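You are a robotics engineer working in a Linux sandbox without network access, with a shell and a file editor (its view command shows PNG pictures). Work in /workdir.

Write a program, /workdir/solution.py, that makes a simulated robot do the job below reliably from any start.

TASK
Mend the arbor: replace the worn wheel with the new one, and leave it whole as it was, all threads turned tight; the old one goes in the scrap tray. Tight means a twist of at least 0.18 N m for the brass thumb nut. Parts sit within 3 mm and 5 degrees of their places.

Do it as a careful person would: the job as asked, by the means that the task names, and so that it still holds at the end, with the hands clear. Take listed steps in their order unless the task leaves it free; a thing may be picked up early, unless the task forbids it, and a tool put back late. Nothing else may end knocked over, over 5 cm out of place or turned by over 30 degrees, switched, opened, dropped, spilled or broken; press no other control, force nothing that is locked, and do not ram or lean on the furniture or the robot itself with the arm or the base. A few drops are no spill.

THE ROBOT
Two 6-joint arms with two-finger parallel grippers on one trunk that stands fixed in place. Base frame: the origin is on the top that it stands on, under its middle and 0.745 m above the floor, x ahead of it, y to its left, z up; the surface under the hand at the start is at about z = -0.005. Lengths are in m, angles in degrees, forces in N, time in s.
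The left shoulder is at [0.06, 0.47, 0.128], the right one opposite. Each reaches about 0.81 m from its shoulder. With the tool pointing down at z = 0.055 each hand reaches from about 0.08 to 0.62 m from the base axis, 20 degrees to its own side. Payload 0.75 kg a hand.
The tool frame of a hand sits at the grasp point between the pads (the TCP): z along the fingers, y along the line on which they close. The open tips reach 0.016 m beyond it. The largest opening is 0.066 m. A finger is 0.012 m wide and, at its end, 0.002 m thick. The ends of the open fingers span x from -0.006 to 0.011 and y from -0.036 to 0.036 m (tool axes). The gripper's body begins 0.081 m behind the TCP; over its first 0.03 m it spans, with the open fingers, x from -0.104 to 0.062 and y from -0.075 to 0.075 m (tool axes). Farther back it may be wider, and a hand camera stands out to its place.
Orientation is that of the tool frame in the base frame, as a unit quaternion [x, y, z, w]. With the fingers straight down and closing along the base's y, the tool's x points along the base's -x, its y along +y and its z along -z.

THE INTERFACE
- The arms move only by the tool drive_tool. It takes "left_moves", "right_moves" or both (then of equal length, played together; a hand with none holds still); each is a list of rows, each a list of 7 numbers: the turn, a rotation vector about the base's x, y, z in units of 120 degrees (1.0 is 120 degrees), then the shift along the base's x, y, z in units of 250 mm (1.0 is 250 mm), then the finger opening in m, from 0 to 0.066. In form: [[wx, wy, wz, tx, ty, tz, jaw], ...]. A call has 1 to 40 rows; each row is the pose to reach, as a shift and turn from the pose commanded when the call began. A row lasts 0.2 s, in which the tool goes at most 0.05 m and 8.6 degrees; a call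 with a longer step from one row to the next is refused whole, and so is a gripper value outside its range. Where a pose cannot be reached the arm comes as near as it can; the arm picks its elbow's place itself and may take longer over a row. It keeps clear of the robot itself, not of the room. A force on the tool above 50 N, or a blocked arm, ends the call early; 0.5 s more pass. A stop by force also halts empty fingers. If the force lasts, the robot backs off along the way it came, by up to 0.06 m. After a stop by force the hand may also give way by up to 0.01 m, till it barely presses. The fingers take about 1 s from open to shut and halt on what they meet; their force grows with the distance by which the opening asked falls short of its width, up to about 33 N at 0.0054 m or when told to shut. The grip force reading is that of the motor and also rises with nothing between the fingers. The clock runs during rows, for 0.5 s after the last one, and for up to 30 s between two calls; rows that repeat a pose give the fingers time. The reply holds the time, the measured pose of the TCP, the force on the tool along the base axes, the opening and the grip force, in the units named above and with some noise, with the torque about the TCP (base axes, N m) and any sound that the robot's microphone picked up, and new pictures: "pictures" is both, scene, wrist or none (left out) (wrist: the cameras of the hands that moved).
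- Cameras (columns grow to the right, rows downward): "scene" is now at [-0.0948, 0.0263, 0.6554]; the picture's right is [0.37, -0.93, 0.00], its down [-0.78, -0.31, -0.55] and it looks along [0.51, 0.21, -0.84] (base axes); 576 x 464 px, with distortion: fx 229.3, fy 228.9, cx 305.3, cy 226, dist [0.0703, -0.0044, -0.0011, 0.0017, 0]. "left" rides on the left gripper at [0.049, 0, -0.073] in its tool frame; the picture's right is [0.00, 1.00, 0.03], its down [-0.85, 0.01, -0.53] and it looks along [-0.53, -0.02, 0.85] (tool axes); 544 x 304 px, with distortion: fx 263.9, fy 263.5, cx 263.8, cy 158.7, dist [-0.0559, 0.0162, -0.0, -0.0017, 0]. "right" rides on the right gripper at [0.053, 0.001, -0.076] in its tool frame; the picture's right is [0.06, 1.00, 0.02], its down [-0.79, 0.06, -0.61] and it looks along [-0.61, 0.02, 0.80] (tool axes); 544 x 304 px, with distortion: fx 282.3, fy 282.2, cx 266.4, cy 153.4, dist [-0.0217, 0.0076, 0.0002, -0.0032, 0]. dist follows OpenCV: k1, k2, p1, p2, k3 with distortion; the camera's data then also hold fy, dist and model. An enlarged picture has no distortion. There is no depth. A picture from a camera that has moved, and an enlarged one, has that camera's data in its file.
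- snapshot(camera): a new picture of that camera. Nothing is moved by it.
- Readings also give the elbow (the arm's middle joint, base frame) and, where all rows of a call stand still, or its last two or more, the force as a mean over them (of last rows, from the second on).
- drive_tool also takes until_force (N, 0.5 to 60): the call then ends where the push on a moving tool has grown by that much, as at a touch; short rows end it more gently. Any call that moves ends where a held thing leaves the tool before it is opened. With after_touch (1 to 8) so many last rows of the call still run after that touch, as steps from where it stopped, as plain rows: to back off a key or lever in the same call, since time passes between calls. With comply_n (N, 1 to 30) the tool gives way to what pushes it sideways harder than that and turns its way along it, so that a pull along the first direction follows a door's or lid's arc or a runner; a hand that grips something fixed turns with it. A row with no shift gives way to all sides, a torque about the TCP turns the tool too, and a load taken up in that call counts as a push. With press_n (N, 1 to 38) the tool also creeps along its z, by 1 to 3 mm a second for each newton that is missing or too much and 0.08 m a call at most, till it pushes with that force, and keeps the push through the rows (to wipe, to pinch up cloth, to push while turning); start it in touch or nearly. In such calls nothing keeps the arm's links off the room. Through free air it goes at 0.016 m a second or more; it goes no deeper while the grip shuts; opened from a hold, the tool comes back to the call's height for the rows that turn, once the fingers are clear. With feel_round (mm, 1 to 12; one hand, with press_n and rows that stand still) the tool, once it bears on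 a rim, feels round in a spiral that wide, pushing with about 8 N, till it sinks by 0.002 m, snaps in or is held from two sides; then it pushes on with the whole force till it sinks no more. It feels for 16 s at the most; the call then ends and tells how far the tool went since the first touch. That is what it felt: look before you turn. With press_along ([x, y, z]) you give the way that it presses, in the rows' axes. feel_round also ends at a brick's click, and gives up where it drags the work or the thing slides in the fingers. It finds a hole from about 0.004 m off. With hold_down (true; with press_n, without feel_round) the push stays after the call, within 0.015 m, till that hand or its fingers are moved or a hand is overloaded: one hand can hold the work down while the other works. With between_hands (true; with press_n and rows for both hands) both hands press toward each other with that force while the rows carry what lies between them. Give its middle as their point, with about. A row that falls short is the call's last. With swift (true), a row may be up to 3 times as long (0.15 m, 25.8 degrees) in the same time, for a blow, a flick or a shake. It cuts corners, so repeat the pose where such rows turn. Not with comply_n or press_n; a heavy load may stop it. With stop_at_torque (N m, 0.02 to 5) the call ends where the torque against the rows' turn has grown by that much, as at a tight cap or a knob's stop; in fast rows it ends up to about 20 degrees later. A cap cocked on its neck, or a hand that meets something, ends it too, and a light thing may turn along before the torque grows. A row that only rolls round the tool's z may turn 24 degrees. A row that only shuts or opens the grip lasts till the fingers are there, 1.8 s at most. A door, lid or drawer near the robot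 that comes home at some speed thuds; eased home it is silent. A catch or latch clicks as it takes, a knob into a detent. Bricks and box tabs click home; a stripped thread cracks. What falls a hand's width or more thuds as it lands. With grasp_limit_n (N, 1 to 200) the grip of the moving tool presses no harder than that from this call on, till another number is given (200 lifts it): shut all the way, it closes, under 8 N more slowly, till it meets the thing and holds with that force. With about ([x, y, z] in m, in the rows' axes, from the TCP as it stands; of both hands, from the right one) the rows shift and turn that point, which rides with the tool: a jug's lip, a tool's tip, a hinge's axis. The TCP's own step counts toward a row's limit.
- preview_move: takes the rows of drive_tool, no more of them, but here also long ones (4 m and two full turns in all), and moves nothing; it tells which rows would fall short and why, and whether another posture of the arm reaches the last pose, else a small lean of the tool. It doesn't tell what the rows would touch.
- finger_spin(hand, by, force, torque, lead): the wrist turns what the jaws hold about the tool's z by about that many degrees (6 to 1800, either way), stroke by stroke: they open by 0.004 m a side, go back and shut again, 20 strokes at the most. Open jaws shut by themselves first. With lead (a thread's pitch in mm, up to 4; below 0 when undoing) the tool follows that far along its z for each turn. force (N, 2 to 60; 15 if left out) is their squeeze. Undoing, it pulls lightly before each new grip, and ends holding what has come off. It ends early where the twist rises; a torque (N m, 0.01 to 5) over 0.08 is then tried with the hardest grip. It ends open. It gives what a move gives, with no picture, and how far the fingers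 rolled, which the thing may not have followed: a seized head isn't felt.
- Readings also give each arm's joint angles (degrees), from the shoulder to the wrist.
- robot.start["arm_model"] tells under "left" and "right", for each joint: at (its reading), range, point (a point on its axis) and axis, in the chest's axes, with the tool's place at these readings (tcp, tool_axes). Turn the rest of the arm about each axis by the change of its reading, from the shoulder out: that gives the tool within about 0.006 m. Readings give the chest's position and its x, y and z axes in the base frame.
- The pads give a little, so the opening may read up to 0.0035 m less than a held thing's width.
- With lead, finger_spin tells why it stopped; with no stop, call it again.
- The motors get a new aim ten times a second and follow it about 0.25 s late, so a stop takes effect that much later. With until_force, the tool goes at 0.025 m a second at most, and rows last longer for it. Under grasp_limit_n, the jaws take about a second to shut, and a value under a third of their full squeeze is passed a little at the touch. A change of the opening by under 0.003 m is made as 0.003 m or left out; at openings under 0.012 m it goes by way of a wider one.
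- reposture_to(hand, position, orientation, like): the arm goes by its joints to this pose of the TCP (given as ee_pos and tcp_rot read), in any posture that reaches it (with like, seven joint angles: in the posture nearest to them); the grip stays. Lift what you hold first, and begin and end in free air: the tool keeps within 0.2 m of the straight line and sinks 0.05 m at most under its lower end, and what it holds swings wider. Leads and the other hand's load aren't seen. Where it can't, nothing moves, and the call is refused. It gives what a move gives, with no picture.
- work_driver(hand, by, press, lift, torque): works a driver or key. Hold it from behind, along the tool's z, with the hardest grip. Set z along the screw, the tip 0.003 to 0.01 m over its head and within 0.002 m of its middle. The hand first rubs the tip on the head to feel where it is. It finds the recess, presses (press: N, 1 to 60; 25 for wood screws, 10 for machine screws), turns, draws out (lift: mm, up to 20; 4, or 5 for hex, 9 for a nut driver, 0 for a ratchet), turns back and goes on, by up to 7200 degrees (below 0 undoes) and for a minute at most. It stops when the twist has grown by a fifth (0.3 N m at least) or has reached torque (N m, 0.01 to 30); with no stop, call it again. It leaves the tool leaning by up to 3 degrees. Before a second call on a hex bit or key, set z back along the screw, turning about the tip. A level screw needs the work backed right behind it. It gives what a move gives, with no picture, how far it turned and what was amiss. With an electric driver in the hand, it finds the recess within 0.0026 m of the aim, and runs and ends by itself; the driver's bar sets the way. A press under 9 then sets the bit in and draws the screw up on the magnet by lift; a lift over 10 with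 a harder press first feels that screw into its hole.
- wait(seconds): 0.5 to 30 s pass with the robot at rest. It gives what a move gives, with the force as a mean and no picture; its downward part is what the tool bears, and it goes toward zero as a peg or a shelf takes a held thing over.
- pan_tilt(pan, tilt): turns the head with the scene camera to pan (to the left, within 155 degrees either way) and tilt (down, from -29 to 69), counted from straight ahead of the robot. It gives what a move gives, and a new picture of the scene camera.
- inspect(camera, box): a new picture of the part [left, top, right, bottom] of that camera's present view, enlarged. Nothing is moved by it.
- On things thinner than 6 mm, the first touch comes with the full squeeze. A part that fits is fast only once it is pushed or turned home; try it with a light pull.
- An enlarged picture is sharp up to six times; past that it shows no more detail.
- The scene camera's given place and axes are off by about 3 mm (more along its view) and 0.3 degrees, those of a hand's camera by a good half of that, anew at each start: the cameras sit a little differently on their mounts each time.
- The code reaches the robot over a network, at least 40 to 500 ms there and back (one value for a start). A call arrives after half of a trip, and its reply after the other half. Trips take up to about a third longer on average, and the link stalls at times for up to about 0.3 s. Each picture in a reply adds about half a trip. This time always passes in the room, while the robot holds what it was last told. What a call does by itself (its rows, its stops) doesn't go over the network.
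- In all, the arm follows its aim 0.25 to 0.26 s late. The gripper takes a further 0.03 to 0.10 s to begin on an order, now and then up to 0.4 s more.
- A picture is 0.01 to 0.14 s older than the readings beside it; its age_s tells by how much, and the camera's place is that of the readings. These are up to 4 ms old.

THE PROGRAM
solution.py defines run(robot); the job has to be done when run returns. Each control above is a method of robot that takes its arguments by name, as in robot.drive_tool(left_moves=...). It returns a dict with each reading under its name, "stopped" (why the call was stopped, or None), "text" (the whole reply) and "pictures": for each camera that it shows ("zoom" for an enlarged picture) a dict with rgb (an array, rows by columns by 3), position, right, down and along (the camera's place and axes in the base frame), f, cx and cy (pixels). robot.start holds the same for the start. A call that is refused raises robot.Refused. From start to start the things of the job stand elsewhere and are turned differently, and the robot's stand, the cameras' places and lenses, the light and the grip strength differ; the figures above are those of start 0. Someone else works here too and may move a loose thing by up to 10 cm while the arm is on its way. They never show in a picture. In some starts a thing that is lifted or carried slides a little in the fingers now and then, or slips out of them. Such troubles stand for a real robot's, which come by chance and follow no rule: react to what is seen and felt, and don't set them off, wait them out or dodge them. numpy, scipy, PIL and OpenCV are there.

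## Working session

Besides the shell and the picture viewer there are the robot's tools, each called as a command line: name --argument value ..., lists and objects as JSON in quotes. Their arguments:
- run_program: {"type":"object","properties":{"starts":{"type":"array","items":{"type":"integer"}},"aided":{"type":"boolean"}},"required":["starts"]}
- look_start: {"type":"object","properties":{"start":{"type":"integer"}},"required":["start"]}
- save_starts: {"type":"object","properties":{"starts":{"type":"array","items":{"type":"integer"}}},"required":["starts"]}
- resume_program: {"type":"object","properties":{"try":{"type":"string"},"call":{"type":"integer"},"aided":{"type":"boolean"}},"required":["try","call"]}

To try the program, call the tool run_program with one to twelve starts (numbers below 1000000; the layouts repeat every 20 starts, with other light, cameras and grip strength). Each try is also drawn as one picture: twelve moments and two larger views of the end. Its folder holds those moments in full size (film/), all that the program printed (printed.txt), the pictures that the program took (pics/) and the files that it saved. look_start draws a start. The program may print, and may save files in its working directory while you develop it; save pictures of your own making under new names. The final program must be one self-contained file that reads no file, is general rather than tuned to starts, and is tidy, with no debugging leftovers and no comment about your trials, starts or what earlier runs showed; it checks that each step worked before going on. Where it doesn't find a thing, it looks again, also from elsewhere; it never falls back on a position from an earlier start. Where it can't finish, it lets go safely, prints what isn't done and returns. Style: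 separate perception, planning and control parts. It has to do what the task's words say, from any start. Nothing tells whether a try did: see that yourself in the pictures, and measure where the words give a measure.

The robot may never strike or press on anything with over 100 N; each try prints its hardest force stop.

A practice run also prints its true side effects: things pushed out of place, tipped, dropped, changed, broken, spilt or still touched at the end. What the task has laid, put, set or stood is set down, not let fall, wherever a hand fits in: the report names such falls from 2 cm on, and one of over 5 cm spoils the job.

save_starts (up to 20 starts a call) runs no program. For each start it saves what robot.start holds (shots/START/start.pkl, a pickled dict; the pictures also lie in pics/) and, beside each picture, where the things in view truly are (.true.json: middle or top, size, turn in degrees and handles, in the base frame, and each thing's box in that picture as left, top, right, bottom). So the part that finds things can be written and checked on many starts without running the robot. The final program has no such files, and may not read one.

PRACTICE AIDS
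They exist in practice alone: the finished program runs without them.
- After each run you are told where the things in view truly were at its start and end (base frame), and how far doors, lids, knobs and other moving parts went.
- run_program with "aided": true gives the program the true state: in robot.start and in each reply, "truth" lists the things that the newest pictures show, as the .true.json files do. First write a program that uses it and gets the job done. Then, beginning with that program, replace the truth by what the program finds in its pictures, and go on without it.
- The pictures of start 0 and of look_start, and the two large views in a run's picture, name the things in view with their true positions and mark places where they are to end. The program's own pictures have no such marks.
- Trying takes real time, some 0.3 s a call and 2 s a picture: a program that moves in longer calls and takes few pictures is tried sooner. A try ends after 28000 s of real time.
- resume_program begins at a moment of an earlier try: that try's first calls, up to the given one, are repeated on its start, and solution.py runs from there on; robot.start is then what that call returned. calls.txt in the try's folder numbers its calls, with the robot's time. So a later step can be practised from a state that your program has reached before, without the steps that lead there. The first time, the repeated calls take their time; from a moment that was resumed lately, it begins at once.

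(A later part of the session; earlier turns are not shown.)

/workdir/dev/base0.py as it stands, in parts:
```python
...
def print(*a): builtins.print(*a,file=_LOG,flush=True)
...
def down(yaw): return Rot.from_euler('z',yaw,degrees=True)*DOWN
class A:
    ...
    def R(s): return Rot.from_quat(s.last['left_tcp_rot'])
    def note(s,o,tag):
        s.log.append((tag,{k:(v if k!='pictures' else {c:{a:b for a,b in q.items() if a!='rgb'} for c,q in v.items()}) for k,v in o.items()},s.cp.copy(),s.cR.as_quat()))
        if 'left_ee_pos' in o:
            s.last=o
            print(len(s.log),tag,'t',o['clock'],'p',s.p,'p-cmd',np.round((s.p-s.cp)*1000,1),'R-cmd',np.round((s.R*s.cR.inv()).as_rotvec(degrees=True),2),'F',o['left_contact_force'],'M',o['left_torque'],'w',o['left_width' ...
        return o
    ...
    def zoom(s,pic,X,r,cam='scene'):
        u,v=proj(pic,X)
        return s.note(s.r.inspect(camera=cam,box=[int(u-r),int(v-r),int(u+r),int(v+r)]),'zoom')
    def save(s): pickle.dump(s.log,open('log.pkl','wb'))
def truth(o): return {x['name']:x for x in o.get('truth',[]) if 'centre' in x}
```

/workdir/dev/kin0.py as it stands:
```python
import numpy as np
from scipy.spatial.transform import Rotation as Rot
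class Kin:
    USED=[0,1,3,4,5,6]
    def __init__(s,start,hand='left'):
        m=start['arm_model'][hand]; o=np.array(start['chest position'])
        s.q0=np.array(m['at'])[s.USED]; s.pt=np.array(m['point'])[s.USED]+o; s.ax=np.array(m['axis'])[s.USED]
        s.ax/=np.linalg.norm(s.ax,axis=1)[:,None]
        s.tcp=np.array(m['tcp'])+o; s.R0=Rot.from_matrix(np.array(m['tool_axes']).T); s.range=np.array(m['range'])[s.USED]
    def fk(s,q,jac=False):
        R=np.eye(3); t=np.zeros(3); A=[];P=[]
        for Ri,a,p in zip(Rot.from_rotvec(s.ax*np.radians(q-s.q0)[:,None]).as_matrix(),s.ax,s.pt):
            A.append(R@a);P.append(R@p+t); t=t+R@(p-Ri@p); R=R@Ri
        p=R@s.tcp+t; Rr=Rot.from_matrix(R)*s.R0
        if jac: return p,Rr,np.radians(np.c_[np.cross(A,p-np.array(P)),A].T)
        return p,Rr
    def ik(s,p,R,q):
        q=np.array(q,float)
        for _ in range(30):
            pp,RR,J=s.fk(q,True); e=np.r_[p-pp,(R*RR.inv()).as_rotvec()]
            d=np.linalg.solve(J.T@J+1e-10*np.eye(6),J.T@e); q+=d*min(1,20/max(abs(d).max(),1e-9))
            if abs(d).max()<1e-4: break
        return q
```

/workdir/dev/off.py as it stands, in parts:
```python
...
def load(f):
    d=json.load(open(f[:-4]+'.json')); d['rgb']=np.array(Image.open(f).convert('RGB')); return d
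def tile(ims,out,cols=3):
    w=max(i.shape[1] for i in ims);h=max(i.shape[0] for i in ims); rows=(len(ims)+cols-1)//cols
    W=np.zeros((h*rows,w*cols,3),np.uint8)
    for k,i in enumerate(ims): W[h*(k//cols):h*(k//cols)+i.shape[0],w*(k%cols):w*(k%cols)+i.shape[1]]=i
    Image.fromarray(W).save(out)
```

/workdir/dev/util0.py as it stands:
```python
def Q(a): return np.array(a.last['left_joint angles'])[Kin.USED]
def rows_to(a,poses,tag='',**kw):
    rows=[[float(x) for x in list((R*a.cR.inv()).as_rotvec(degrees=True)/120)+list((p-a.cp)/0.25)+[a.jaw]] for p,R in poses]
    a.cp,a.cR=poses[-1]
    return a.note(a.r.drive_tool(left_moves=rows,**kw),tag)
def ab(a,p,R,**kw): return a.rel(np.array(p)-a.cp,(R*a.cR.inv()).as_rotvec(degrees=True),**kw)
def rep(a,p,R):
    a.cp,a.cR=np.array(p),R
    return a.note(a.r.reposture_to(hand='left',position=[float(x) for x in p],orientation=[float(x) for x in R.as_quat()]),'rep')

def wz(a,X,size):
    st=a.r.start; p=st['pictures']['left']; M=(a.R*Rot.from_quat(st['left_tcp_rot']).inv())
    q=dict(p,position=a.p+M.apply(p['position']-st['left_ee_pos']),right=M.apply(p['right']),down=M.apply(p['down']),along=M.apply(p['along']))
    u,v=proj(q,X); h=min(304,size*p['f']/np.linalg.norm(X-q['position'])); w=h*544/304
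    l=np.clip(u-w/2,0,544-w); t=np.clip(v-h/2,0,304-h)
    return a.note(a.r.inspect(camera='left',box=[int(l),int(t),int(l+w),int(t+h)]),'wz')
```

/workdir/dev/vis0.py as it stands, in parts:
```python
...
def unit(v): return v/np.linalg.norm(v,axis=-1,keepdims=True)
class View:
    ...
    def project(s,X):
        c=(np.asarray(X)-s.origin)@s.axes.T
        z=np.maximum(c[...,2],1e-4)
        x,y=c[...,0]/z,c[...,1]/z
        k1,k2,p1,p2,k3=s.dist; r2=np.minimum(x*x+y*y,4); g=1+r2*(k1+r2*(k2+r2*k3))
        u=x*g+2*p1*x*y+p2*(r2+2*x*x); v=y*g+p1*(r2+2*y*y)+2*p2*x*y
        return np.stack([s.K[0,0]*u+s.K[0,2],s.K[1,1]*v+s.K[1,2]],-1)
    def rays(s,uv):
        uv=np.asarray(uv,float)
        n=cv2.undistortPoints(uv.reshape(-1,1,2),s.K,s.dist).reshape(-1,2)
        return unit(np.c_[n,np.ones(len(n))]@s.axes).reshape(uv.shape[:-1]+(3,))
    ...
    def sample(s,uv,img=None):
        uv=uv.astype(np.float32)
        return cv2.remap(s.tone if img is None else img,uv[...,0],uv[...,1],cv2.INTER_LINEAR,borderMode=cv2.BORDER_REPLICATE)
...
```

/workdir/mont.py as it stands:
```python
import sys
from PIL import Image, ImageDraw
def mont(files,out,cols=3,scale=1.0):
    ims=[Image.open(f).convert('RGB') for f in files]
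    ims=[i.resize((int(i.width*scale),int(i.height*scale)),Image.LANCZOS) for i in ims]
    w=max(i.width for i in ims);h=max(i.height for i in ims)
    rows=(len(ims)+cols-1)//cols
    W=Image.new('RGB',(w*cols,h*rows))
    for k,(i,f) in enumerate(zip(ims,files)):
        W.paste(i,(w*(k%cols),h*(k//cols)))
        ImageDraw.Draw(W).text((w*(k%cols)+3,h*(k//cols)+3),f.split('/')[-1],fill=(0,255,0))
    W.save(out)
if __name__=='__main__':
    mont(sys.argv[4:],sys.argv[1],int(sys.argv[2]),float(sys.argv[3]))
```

```bash
cd /workdir && grep ' Q ' runs/007_start2/log.txt; tail -3 runs/007_start2/log.txt | grep -o ' w .*'; cd dev; python3 - <<'EOF'
from vis0 import *; from off import *
ims=[]
for run,idx,off in (('007_start2',0,[2.8,-2.4,0]),('007_start2',1,[2.8,-2.4,0]),('007_start2',2,[2.8,-2.4,0]),('006_start1',2,[-0.7,-1.7,0]),('006_start5',2,[0.75,-3.1,0])):
    L=[o for t,o,_,_ in pickle.load(open(f'../runs/{run}/log.pkl','rb'))]
    rd=[L[i-1] for i in range(0,len(L)) if 'zoom' in L[i].get('pictures',{})]
    o=rd[idx]; v=View(load(sorted(glob.glob(f'../runs/{run}/pics/*zoom.png'))[idx])); R=Rot.from_quat(o['left_tcp_rot']); im=v.rgb.copy()
    for col,d in (((255,0,0),np.zeros(3)),((0,255,0),np.array(off)*1e-3)):
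        for sg in (1,-1):
            for x,z in ((-0.006,0.016),(0.006,0.016),(0,0)):
                cv2.circle(im,tuple(np.round(v.project(o['left_ee_pos']+R.apply(np.array([x,sg*o['left_width']/2,z])-d))).astype(int)),2,col,-1)
    ims.append(im)
tile(ims,'../pics/a.png')
EOF
```

```text
   Q -2.00 [-1.8  -0.26  2.34 -1.83 -1.8  -1.76] [17.4 12.5 -9.6]
   Q 0.00 [-0.2   0.34  1.34 -0.23 -0.2  -0.46] [ 0.6  5.2 -9.6]
   Q 0.05 [-0.2   0.34  1.34 -0.23 -0.2  -0.26] [ 0.6  5.2 -9.6]
   Q 0.10 [-0.2   0.34  1.34  0.07 -0.2  -0.26] [-0.2  4.4 -9.7]
   Q 0.15 [-0.1   0.34  1.34  0.07 -0.2  -0.26] [-1.1  4.  -9.8]
   Q 0.20 [-0.1   0.44  1.14  0.07 -0.2  -0.16] [-0.6  3.1 -9.7]
   Q 0.25 [ 0.1   0.54  0.94  0.07 -0.1  -0.06] [-1.7  2.1 -9.9]
   Q 0.30 [0.2  0.84 0.64 0.17 0.4  0.04] [ -3.1   1.6 -10.1]
   Q 0.35 [0.2  1.04 0.34 0.27 0.5  0.14] [ -2.8   0.9 -10.5]
   Q 0.40 [0.2  1.04 0.34 0.27 0.5  0.14] [ -2.8   0.8 -10.5]
   Q 0.45 [0.2  1.04 0.34 0.27 0.5  0.14] [ -2.8   0.8 -10.5]
   Q 0.50 [0.3  1.04 0.34 0.27 0.5  0.24] [ -3.8   0.1 -10.4]
   Q 0.55 [0.3  1.04 0.34 0.27 0.5  0.24] [ -3.8   0.1 -10.4]
   Q 0.60 [0.3  1.04 0.34 0.57 0.4  0.24] [ -4.5  -0.6 -10.5]
   Q 0.65 [0.4  1.04 0.34 0.57 0.1  0.34] [ -5.   -2.2 -10.4]
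   Q 0.70 [0.4  1.04 0.34 0.57 0.1  0.34] [ -5.   -2.2 -10.4]
   Q 0.75 [0.5  1.34 0.24 0.57 0.9  0.54] [ -6.8  -0.5 -11.8]
   Q 0.75 [0.5  1.34 0.24 0.57 0.9  0.54] [ -6.9  -0.6 -11.8]
   Q 0.75 [0.5  1.34 0.24 0.57 0.9  0.54] [ -6.9  -0.6 -11.8]
   Q 0.75 [0.5  1.34 0.24 0.57 0.9  0.54] [ -6.9  -0.6 -11.8]
   Q 0.75 [0.5  1.34 0.24 0.57 0.9  0.54] [ -6.9  -0.6 -11.8]
   Q 0.75 [0.5  1.34 0.14 0.57 0.9  0.54] [ -6.9  -0.6 -11.8]
   Q 0.70 [0.5  1.34 0.14 0.57 0.9  0.54] [ -6.9  -0.6 -11.8]
   Q 0.60 [0.5  1.34 0.24 0.57 0.9  0.54] [ -6.9  -0.5 -11.8]
   Q 0.50 [0.5  1.34 0.04 0.57 0.9  0.54] [ -6.6  -0.9 -11.3]
   Q 0.40 [0.5  1.34 0.04 0.57 0.6  0.54] [ -6.1  -1.8 -11.3]
   Q 0.30 [0.5  1.34 0.04 0.57 0.5  0.54] [ -6.   -2.  -11.3]
   Q 0.20 [0.5  1.34 0.04 0.17 0.2  0.54] [ -3.9  -2.4 -11.1]
   Q 0.10 [0.5  1.34 0.14 0.17 0.1  0.54] [ -3.9  -2.4 -11.4]
   Q 0.00 [0.4  1.34 0.14 0.17 0.1  0.34] [ -3.2  -1.7 -11.4]
   Q -0.10 [ 0.2   1.34  0.34  0.07 -0.1   0.24] [ -1.8  -1.3 -12.4]
   Q -0.20 [ 0.1   1.34  0.34  0.07 -0.1   0.04] [ -0.9  -0.7 -12.3]
   Q -0.30 [ 0.1   1.34  0.34 -0.33 -0.1   0.04] [  0.6  -0.1 -12.3]
   Q -0.40 [-0.1   1.34  0.54 -0.33 -0.2  -0.16] [  1.7   1.3 -13.5]
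   Q -0.50 [-0.3   1.24  0.54 -0.33 -0.2  -0.36] [  3.2   2.  -13.5]
   Q -0.60 [-0.3   1.24  0.74 -0.63 -0.5  -0.36] [  4.3   2.  -14.3]
   Q -0.70 [-0.5   1.14  0.94 -0.63 -0.7  -0.56] [  5.8   3.2 -14.3]
   Q -0.80 [-0.7   1.14  0.94 -0.63 -0.7  -0.66] [  6.8   4.1 -14.4]
   Q -2.00 [-1.9  -0.16  2.14 -2.03 -1.8  -1.96] [19.5 12.9 -9.9]
   Q 0.00 [-0.1   0.14  1.84 -0.13 -0.5  -0.36] [ -1.    4.6 -10.6]
   Q -2.00 [-2.    0.14  2.04 -1.93 -2.1  -1.76] [ 19.9  11.5 -11.6]
   Q 0.00 [-0.    0.44  1.54 -0.43 -0.5  -0.16] [ -0.1   3.8 -11.8]
   Q -2.00 [-2.1  -0.26  2.74 -1.93 -2.5  -1.76] [ 20.5  13.5 -12.8]
   Q 0.00 [-0.4   0.24  1.74 -0.43 -0.5  -0.76] [  2.    5.9 -11.3]
   Q -2.00 [-2.3  -0.16  2.44 -1.93 -2.   -2.16] [ 21.1  14.6 -11.3]
   Q 0.00 [-0.1   0.04  2.24 -0.33 -1.1  -0.26] [ -0.1   4.4 -11.9]
   Q -2.00 [-1.7  -0.26  2.84 -1.83 -2.5  -1.66] [ 17.2  11.9 -12.7]
   Q 0.00 [-0.2   0.84  0.94 -0.23 -0.3  -0.46] [  1.7   3.  -11.8]
 w 0.066 0.1 [60.8, 24.9, 0.0, 66.5, -0.2, 90.1, 60.5] None
 w 0.0361 0.1 [60.8, 24.9, 0.0, 66.5, 0.1, 90.1, 60.5] None
 w 0.0 25.7 [60.8, 24.9, 0.0, 66.5, 0.1, 90.1, 60.5] None
```

View /workdir/pics/a.png

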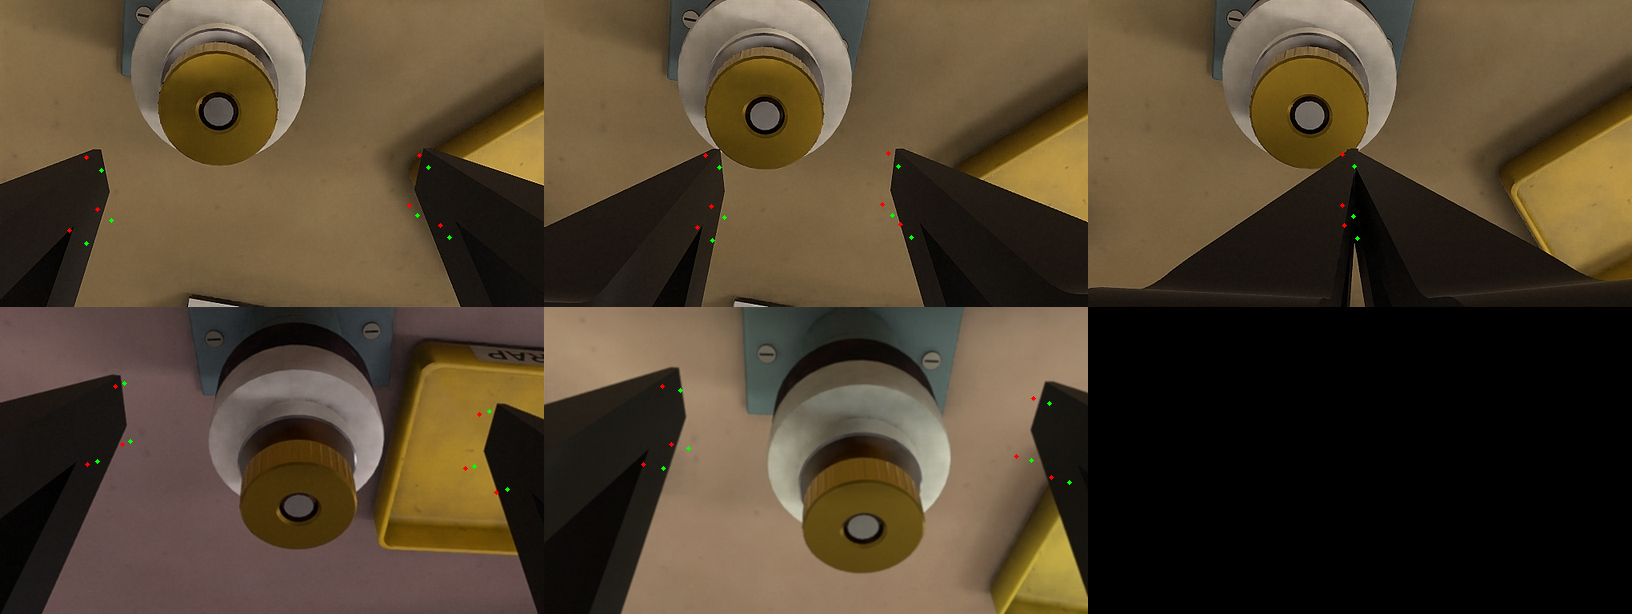

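```bash
cd /workdir && cat > dev/e5.py <<'EOF'
def run(robot):
    a=A(robot); T=truth(robot.start); K=Kin(robot.start); sc=robot.start['pictures']['scene']
    c=np.array(T['brass thumb nut']['centre'])
    P=c+[0,0,0.09]
    o=rep(a,P+[0,0,0.08],down(0)); ab(a,P,down(0))
    q0=K.ik(P,down(0),Q(a)); S=np.array([1,1,-1,1,1,1.])
    def at(ks,tag):
        rows_to(a,[K.fk(q0+k*S) for k in ks]); k=ks[-1]; print('   Q',tag,k,*(Q(a)-q0-k*S),*((a.p-a.cp)*1000))
    for step,n in ((0.05,25),(0.2,20),(1.0,10)):
        for sg in (1,-1):
            k0=-sg*step*n/2
            at([k0/2,k0-2*sg,k0-2*sg,k0-sg,k0,k0],'x')
            for i in range(n): at([k0+sg*step*(i+1)]*2,'s%g'%(step*sg))
    at([-2,0],'x')
    for i in range(12): at([-2,-2,-1.5,-1,-.5,-.2,0,0],'slow')
    for i in range(12): at([-2,-2,-1.5,-1,-.5,-.2,0],'nohold')
    for i in range(12): at([-2,-2,-1.5,-1,-.5,-.2]+[0]*8,'longhold')
    R=down(0)*Rot.from_euler('x',0,degrees=True)
    P=np.array([0.25,0.15,0.38]); ab(a,P,down(-70))
    o=robot.pan_tilt(pan=20,tilt=38); a.note(o,'pt'); a.zoom(o['pictures']['scene'],a.p+[0,0,0.02],45)
    a.save()
EOF
cat dev/base0.py dev/kin0.py dev/util0.py dev/e5.py > solution.py
```

```text
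(no output)
```

run_program --starts '[2,0]' --aided true

```text
start 2: the program crashed; ended at 103 s after 97 calls; force stops 0; side effects: none; picture: runs/008_start2/film.png
truly, at the start (base frame, m): new wheel middle [0.108, 0.207, 0.006], turned 134.0 degrees; felt wheel middle [0.291, 0.053, 0.081], turned -95.0 degrees; clamping flange middle [0.291, 0.053, 0.095], turned -95.0 degrees; brass thumb nut middle [0.291, 0.053, 0.11], turned 86.0 degrees; worn wheel middle [0.291, 0.053, 0.063], turned -95.0 degrees; scrap tray top [0.362, 0.238, 0.0], turned -140.0 degrees; arbor shaft middle [0.291, 0.053, 0.06], turned -95.0 degrees; brass bell middle [0.357, -0.531, 0.015], turned -96.0 degrees; gear shifter middle [0.29, -0.503, 0.003], turned -96.0 degrees; scrap tray middle [0.362, 0.238, 0.009], turned 40.0 degrees; lock ring middle [0.337, -0.439, 0.001], turned -41.0 degrees; brake lever middle [0.412, -0.413, 0.045], turned -86.0 degrees; blue bar end middle [0.229, -0.413, 0.007], turned -130.0 degrees; lock ring middle [0.275, -0.31, 0.001], turned -90.0 degrees; handlebar leaflet middle [0.572, -0.393, 0.138], turned -95.0 degrees; arbor leaflet middle [0.597, 0.244, 0.138], turned -100.0 degrees
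truly, at the end (base frame, m): new wheel middle [0.108, 0.207, 0.006], turned 134.0 degrees; felt wheel middle [0.291, 0.053, 0.081], turned -95.0 degrees; clamping flange middle [0.291, 0.053, 0.095], turned -95.0 degrees; brass thumb nut middle [0.291, 0.053, 0.11], turned 86.0 degrees; worn wheel middle [0.291, 0.053, 0.063], turned -95.0 degrees; scrap tray top [0.362, 0.238, 0.0], turned -140.0 degrees; arbor shaft middle [0.291, 0.053, 0.06], turned -95.0 degrees; rubber grip middle [0.393, -0.094, 0.041], turned -50.0 degrees; end plug middle [0.296, -0.098, 0.007], turned 120.0 degrees; scrap tray middle [0.362, 0.238, 0.009], turned 40.0 degrees; brass bell middle [0.357, -0.531, 0.015], turned -96.0 degrees; gear shifter middle [0.29, -0.503, 0.003], turned -96.0 degrees; lock ring middle [0.337, -0.439, 0.001], turned -41.0 degrees; brake lever middle [0.412, -0.413, 0.045], turned -86.0 degrees; blue bar end middle [0.229, -0.413, 0.007], turned -130.0 degrees; arbor leaflet middle [0.597, 0.244, 0.138], turned -100.0 degrees
Traceback (most recent call last):
  File "solution.py", line 93, in run
    at([k0/2,k0-2*sg,k0-2*sg,k0-sg,k0,k0],'x')
    ~~^^^^^^^^^^^^^^^^^^^^^^^^^^^^^^^^^^^^^^^^
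  File "solution.py", line 89, in at
    rows_to(a,[K.fk(q0+k*S) for k in ks]); k=ks[-1]; print('   Q',tag,k,*(Q(a)-q0-k*S),*((a.p-a.cp)*1000))
    ~~~~~~~^^^^^^^^^^^^^^^^^^^^^^^^^^^^^^
  File "solution.py", line 70, in rows_to
    return a.note(a.r.drive_tool(left_moves=rows,**kw),tag)
                  ~~~~~~~~~~~~~~^^^^^^^^^^^^^^^^^^^^^^
Refused: row 2 steps farther than a row can; nothing moved

start 0: the program ran to its end; ended at 227 s after 158 calls; force stops 0; side effects: none; picture: runs/008_start0/film.png
truly, at the start (base frame, m): new wheel middle [0.067, 0.313, 0.005], turned 158.0 degrees; felt wheel middle [0.136, 0.094, 0.086], turned -77.0 degrees; clamping flange middle [0.136, 0.094, 0.1], turned -77.0 degrees; brass thumb nut middle [0.136, 0.094, 0.114], turned -77.0 degrees; worn wheel middle [0.136, 0.094, 0.066], turned -77.0 degrees; scrap tray top [0.184, 0.226, -0.001], turned 88.0 degrees; arbor leaflet middle [0.402, 0.28, 0.127], turned -77.0 degrees; gear shifter middle [0.289, -0.437, 0.002], turned -77.0 degrees; brass bell middle [0.401, -0.42, 0.015], turned -56.0 degrees; blue bar end middle [0.195, -0.406, 0.007], turned -50.0 degrees; lock ring middle [0.322, -0.341, 0.0], turned -80.0 degrees; brake lever middle [0.385, -0.27, 0.049], turned -110.0 degrees; scrap tray middle [0.184, 0.226, 0.009], turned -92.0 degrees; lock ring middle [0.25, -0.243, 0.0], turned -68.0 degrees; handlebar leaflet middle [0.54, -0.244, 0.127], turned -77.0 degrees
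truly, at the end (base frame, m): new wheel middle [0.067, 0.313, 0.005], turned 158.0 degrees; felt wheel middle [0.136, 0.094, 0.086], turned -77.0 degrees; clamping flange middle [0.136, 0.094, 0.1], turned -77.0 degrees; brass thumb nut middle [0.136, 0.094, 0.114], turned -77.0 degrees; worn wheel middle [0.136, 0.094, 0.066], turned -77.0 degrees; scrap tray top [0.184, 0.226, -0.001], turned 88.0 degrees; gear shifter middle [0.289, -0.437, 0.002], turned -77.0 degrees; brass bell middle [0.401, -0.42, 0.015], turned -56.0 degrees; blue bar end middle [0.195, -0.406, 0.007], turned -50.0 degrees; arbor shaft middle [0.136, 0.094, 0.063], turned -77.0 degrees; lock ring middle [0.322, -0.341, 0.0], turned -80.0 degrees; arbor leaflet middle [0.402, 0.28, 0.127], turned -77.0 degrees; brake lever middle [0.385, -0.27, 0.049], turned -110.0 degrees; rubber grip middle [0.294, -0.033, 0.044], turned -82.0 degrees; scrap tray middle [0.184, 0.226, 0.009], turned -92.0 degrees; lock ring middle [0.25, -0.243, 0.0], turned -68.0 degrees
```

```bash
cd /workdir && python3 - <<'EOF'
import numpy as np,collections
np.set_printoptions(precision=2,suppress=True,linewidth=200)
for r in ('008_start2','008_start0'):
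    G=collections.defaultdict(list)
    for l in open(f'runs/{r}/log.txt'):
        w=l.split()
        if w and w[0]=='Q' and w[1]!='x': G[w[1]].append([float(x) for x in w[3:]])
    for k,v in G.items():
        v=np.array(v); print(k.ljust(8),v.mean(0)[:6],'sd',v.std(0))
    print(np.array(G['s0.2'])[:,6:].T)
EOF
python3 mont.py pics/a.png 2 1.3 runs/008_start*/pics/*zoom.png
```

```text
s0.05    [-0.23  0.43  1.17 -0.22 -0.19 -0.36] sd [0.08 0.11 0.17 0.09 0.13 0.05 0.61 0.35 0.65]
s-0.05   [ 0.22  1.72  0.46  0.17 -0.14  0.4 ] sd [0.09 0.09 0.12 0.11 0.21 0.11 0.6  0.34 0.49]
s0.2     [-0.31  0.49  0.93 -0.2  -0.04 -0.32] sd [0.08 0.13 0.19 0.11 0.17 0.14 0.57 0.37 0.52]
s-0.2    [ 0.22  2.03 -0.2   0.15  0.26  0.03] sd [0.08 0.15 0.27 0.13 0.2  0.1  0.42 0.47 0.6 ]
[[ 1.37  1.89  0.52  0.95  0.69  1.74  1.99  2.05  2.62  2.1   2.18  2.57  1.77  1.78  2.19  2.4   1.33  2.26  2.    1.64]
 [ 3.62  3.9   3.18  3.34  3.09  3.74  4.07  4.29  3.5   3.4   3.79  4.07  4.03  3.59  3.83  3.76  3.69  4.2   3.39  2.88]
 [-9.15 -8.51 -9.58 -9.95 -8.92 -8.39 -9.67 -8.94 -9.72 -8.8  -8.48 -8.07 -8.65 -8.34 -9.03 -8.32 -9.31 -8.4  -8.9  -8.5 ]]
s0.05    [-0.22  0.28  1.02 -0.14 -0.19 -0.12] sd [0.07 0.15 0.15 0.08 0.16 0.08 0.37 0.22 0.39]
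s-0.05   [0.25 1.53 0.14 0.2  0.04 0.02] sd [0.07 0.09 0.08 0.08 0.1  0.09 0.46 0.34 0.35]
s0.2     [-0.25  0.25  1.08 -0.15 -0.25 -0.09] sd [0.08 0.13 0.16 0.07 0.17 0.07 0.69 0.28 0.34]
s-0.2    [0.28 1.44 0.16 0.19 0.1  0.29] sd [0.09 0.11 0.1  0.13 0.13 0.16 0.53 0.25 0.34]
s1       [-0.18  0.25  1.03 -0.22 -0.01 -0.27] sd [0.11 0.08 0.17 0.11 0.16 0.07 0.53 0.4  0.28]
s-1      [ 0.18  1.44  0.35  0.16 -0.06  0.15] sd [0.06 0.15 0.26 0.08 0.21 0.15 0.27 0.79 0.77]
slow     [-0.22  0.29  1.05 -0.19 -0.13 -0.1 ] sd [0.08 0.16 0.2  0.09 0.22 0.16 0.69 0.22 0.15]
nohold   [-0.23  0.26  0.97 -0.17 -0.06 -0.15] sd [0.08 0.11 0.13 0.1  0.12 0.13 0.46 0.37 0.39]
longhold [-0.21  0.39  0.82 -0.17  0.11 -0.14] sd [0.05 0.13 0.18 0.07 0.16 0.09 0.44 0.36 0.37]
[[ 1.03  1.42  1.11  0.51  1.01  1.42  0.83  0.95  0.97  1.4   0.83  1.97  1.61  2.65  2.4   2.56  2.52  2.48  2.44  2.01]
 [ 3.68  3.59  3.48  3.97  3.15  3.52  3.38  3.43  3.27  3.4   3.62  2.83  3.53  3.73  3.41  3.28  2.74  3.19  3.34  3.47]
 [-6.89 -7.09 -7.48 -7.48 -7.58 -7.68 -8.09 -7.59 -7.39 -7.1  -7.01 -7.32 -7.23 -7.04 -7.25 -7.06 -7.68 -7.19 -7.21 -8.23]]
```

View /workdir/pics/a.png

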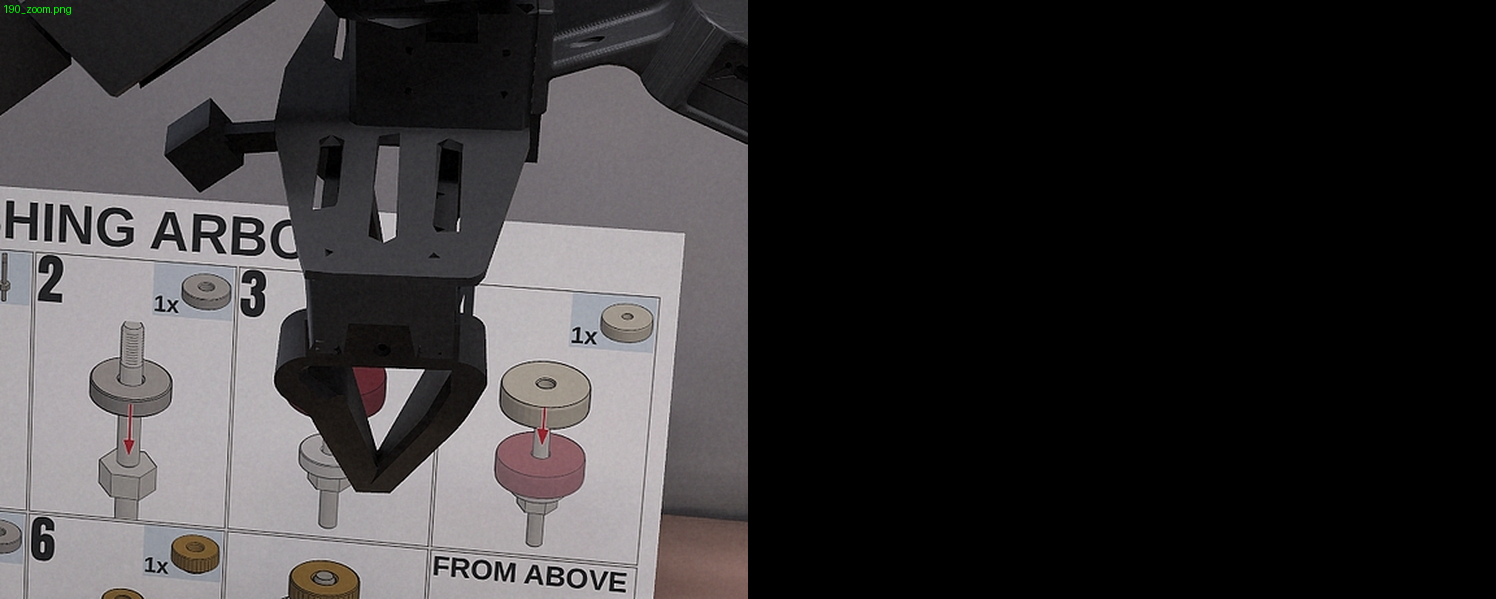

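```bash
cd /workdir
cd dev && python3 - <<'EOF'
from vis0 import *; from off import *
run='007_start2'
L=[o for t,o,_,_ in pickle.load(open(f'../runs/{run}/log.pkl','rb'))]
rd=[L[i-1] for i in range(0,len(L)) if 'zoom' in L[i].get('pictures',{})]
V=[]
for o,f in zip(rd,sorted(glob.glob(f'../runs/{run}/pics/*zoom.png'))):
    v=View(load(f)); R=Rot.from_quat(o['left_tcp_rot']); v.origin=R.inv().apply(v.origin-o['left_ee_pos']); v.axes=v.axes@R.as_matrix(); V.append((v,o['left_width']))
for v,_ in V: v.origin=V[0][0].origin; v.axes=V[0][0].axes
segs={'outer':[(0,-1,(85,152),(5,178)),(0,1,(440,154),(535,204)),(1,-1,(160,154),(20,222)),(1,1,(370,157),(520,254))],
 'tip':[(0,-1,(102,155),(109,186)),(0,1,(420,154),(415,185)),(1,-1,(176,155),(180,186)),(1,1,(349,154),(346,185))],
 'inner':[(0,-1,(106,200),(70,298)),(0,1,(420,200),(461,298)),(1,-1,(178,200),(162,298)),(1,1,(348,200),(374,298))]}
for name,ss in segs.items():
    A=[];b=[]
    for i,sg,p0,p1 in ss:
        v,w=V[i]; p0=np.array(p0,float);p1=np.array(p1,float)
        for reach in (8,3):
            uv=np.linspace(p0,p1,30); d=unit(p1-p0); n=np.array([-d[1],d[0]])
            t=np.arange(-reach,reach+.01,.1); pr=v.sample(uv[:,None]+t[None,:,None]*n); g=np.linalg.norm(pr[:,10:]-pr[:,:-10],axis=2); off=t[5:-5][g.argmax(1)]
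            k=np.polyfit(np.linspace(0,1,30),off,1); p0=p0+k[1]*n; p1=p1+(k[0]+k[1])*n
        r=v.rays(np.array([p0,p1])); N=unit(np.cross(r[0],r[1])); o=v.origin+[0.0028,-0.0024,0]-[0,sg*w/2,0]
        A.append(N*[1,sg,1]); b.append(N@o); print(name,p0,p1,np.std(off).round(2))
    A=np.array(A);b=np.array(b)
    ax=0 if name=='tip' else 2
    for val in ((-0.002,0.008) if name=='tip' else (0.016,-0.01)):
        oth=[k for k in range(3) if k!=ax]; x=np.linalg.lstsq(A[:,oth],b-A[:,ax]*val,rcond=None)[0]; P=np.zeros(3);P[oth]=x;P[ax]=val
        print('   ',P*1000,(A@P-b)*1000)
EOF
```

```text
outer [ 84.8402 151.5015] [  6.2158 181.7373] 0.18
outer [441.6271 151.0727] [531.9173 209.6869] 1.82
outer [159.2508 152.4556] [ 18.2474 218.3932] 0.2
outer [372.1051 153.772 ] [519.1909 255.272 ] 1.74
    [11.134  -0.2242 16.    ] [ 0.0597 -0.1871 -0.1592  0.094 ]
    [ 25.3966 -10.769  -10.    ] [ 0.6083 -1.8088 -1.5875  0.8922]
tip [101.784  155.0493] [108.2472 186.1703] 0.25
tip [421.4061 154.2389] [414.797  184.9623] 0.29
tip [176.439  154.9438] [179.68   186.0405] 0.24
tip [350.5131 154.1465] [346.3913 185.0381] 0.22
    [-2.      0.3733 21.3949] [-0.4287 -0.0871 -0.1332 -0.4743]
    [ 8.      0.4884 21.5991] [-0.4987 -0.1341 -0.1076 -0.4722]
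inner [106.6066 200.2215] [ 75.3827 299.9766] 0.24
inner [418.3799 200.677 ] [457.5039 299.4654] 0.22
inner [178.2745 200.0447] [158.5475 297.4372] 0.25
inner [348.5261 199.8604] [377.4819 297.0762] 0.0
    [-4.7882  1.0556 16.    ] [-0.5097 -0.1116 -0.1287 -0.5265]
    [-14.2368   3.7554 -10.    ] [-0.5354 -0.1516 -0.0874 -0.4714]
```

```bash
cd /workdir/dev && python3 - <<'EOF'
from vis0 import *; from off import *
ims=[]
for run,idx,off in (('007_start2',0,[2.8,-2.2,-5.4]),('007_start2',1,[2.8,-2.2,-5.4]),('006_start1',2,[-0.7,-1.7,2]),('006_start5',2,[0.75,-3.1,0])):
    L=[o for t,o,_,_ in pickle.load(open(f'../runs/{run}/log.pkl','rb'))]
    rd=[L[i-1] for i in range(0,len(L)) if 'zoom' in L[i].get('pictures',{})]
    o=rd[idx]; v=View(load(sorted(glob.glob(f'../runs/{run}/pics/*zoom.png'))[idx])); R=Rot.from_quat(o['left_tcp_rot'])
    v.origin=R.inv().apply(v.origin-o['left_ee_pos'])+np.array(off)*1e-3; v.axes=v.axes@R.as_matrix()
    for sg in (-1,1):
        x,y=np.meshgrid(np.linspace(0.015,-0.025,401),np.linspace(-0.005,0.035,401),indexing='ij')
        im=v.sample(v.project(np.stack([x,sg*(y+o['left_width']/2),0*x+0.016],-1)),v.rgb); im=(255*(im/255.)**0.6).astype(np.uint8)
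        im[::50]=(0,160,0); im[:,::50]=(0,160,0); im[150]=(255,0,0); im[:,50]=(255,0,0); ims.append(im)
tile(ims,'../pics/a.png',4)
EOF
```

```text
(no output)
```

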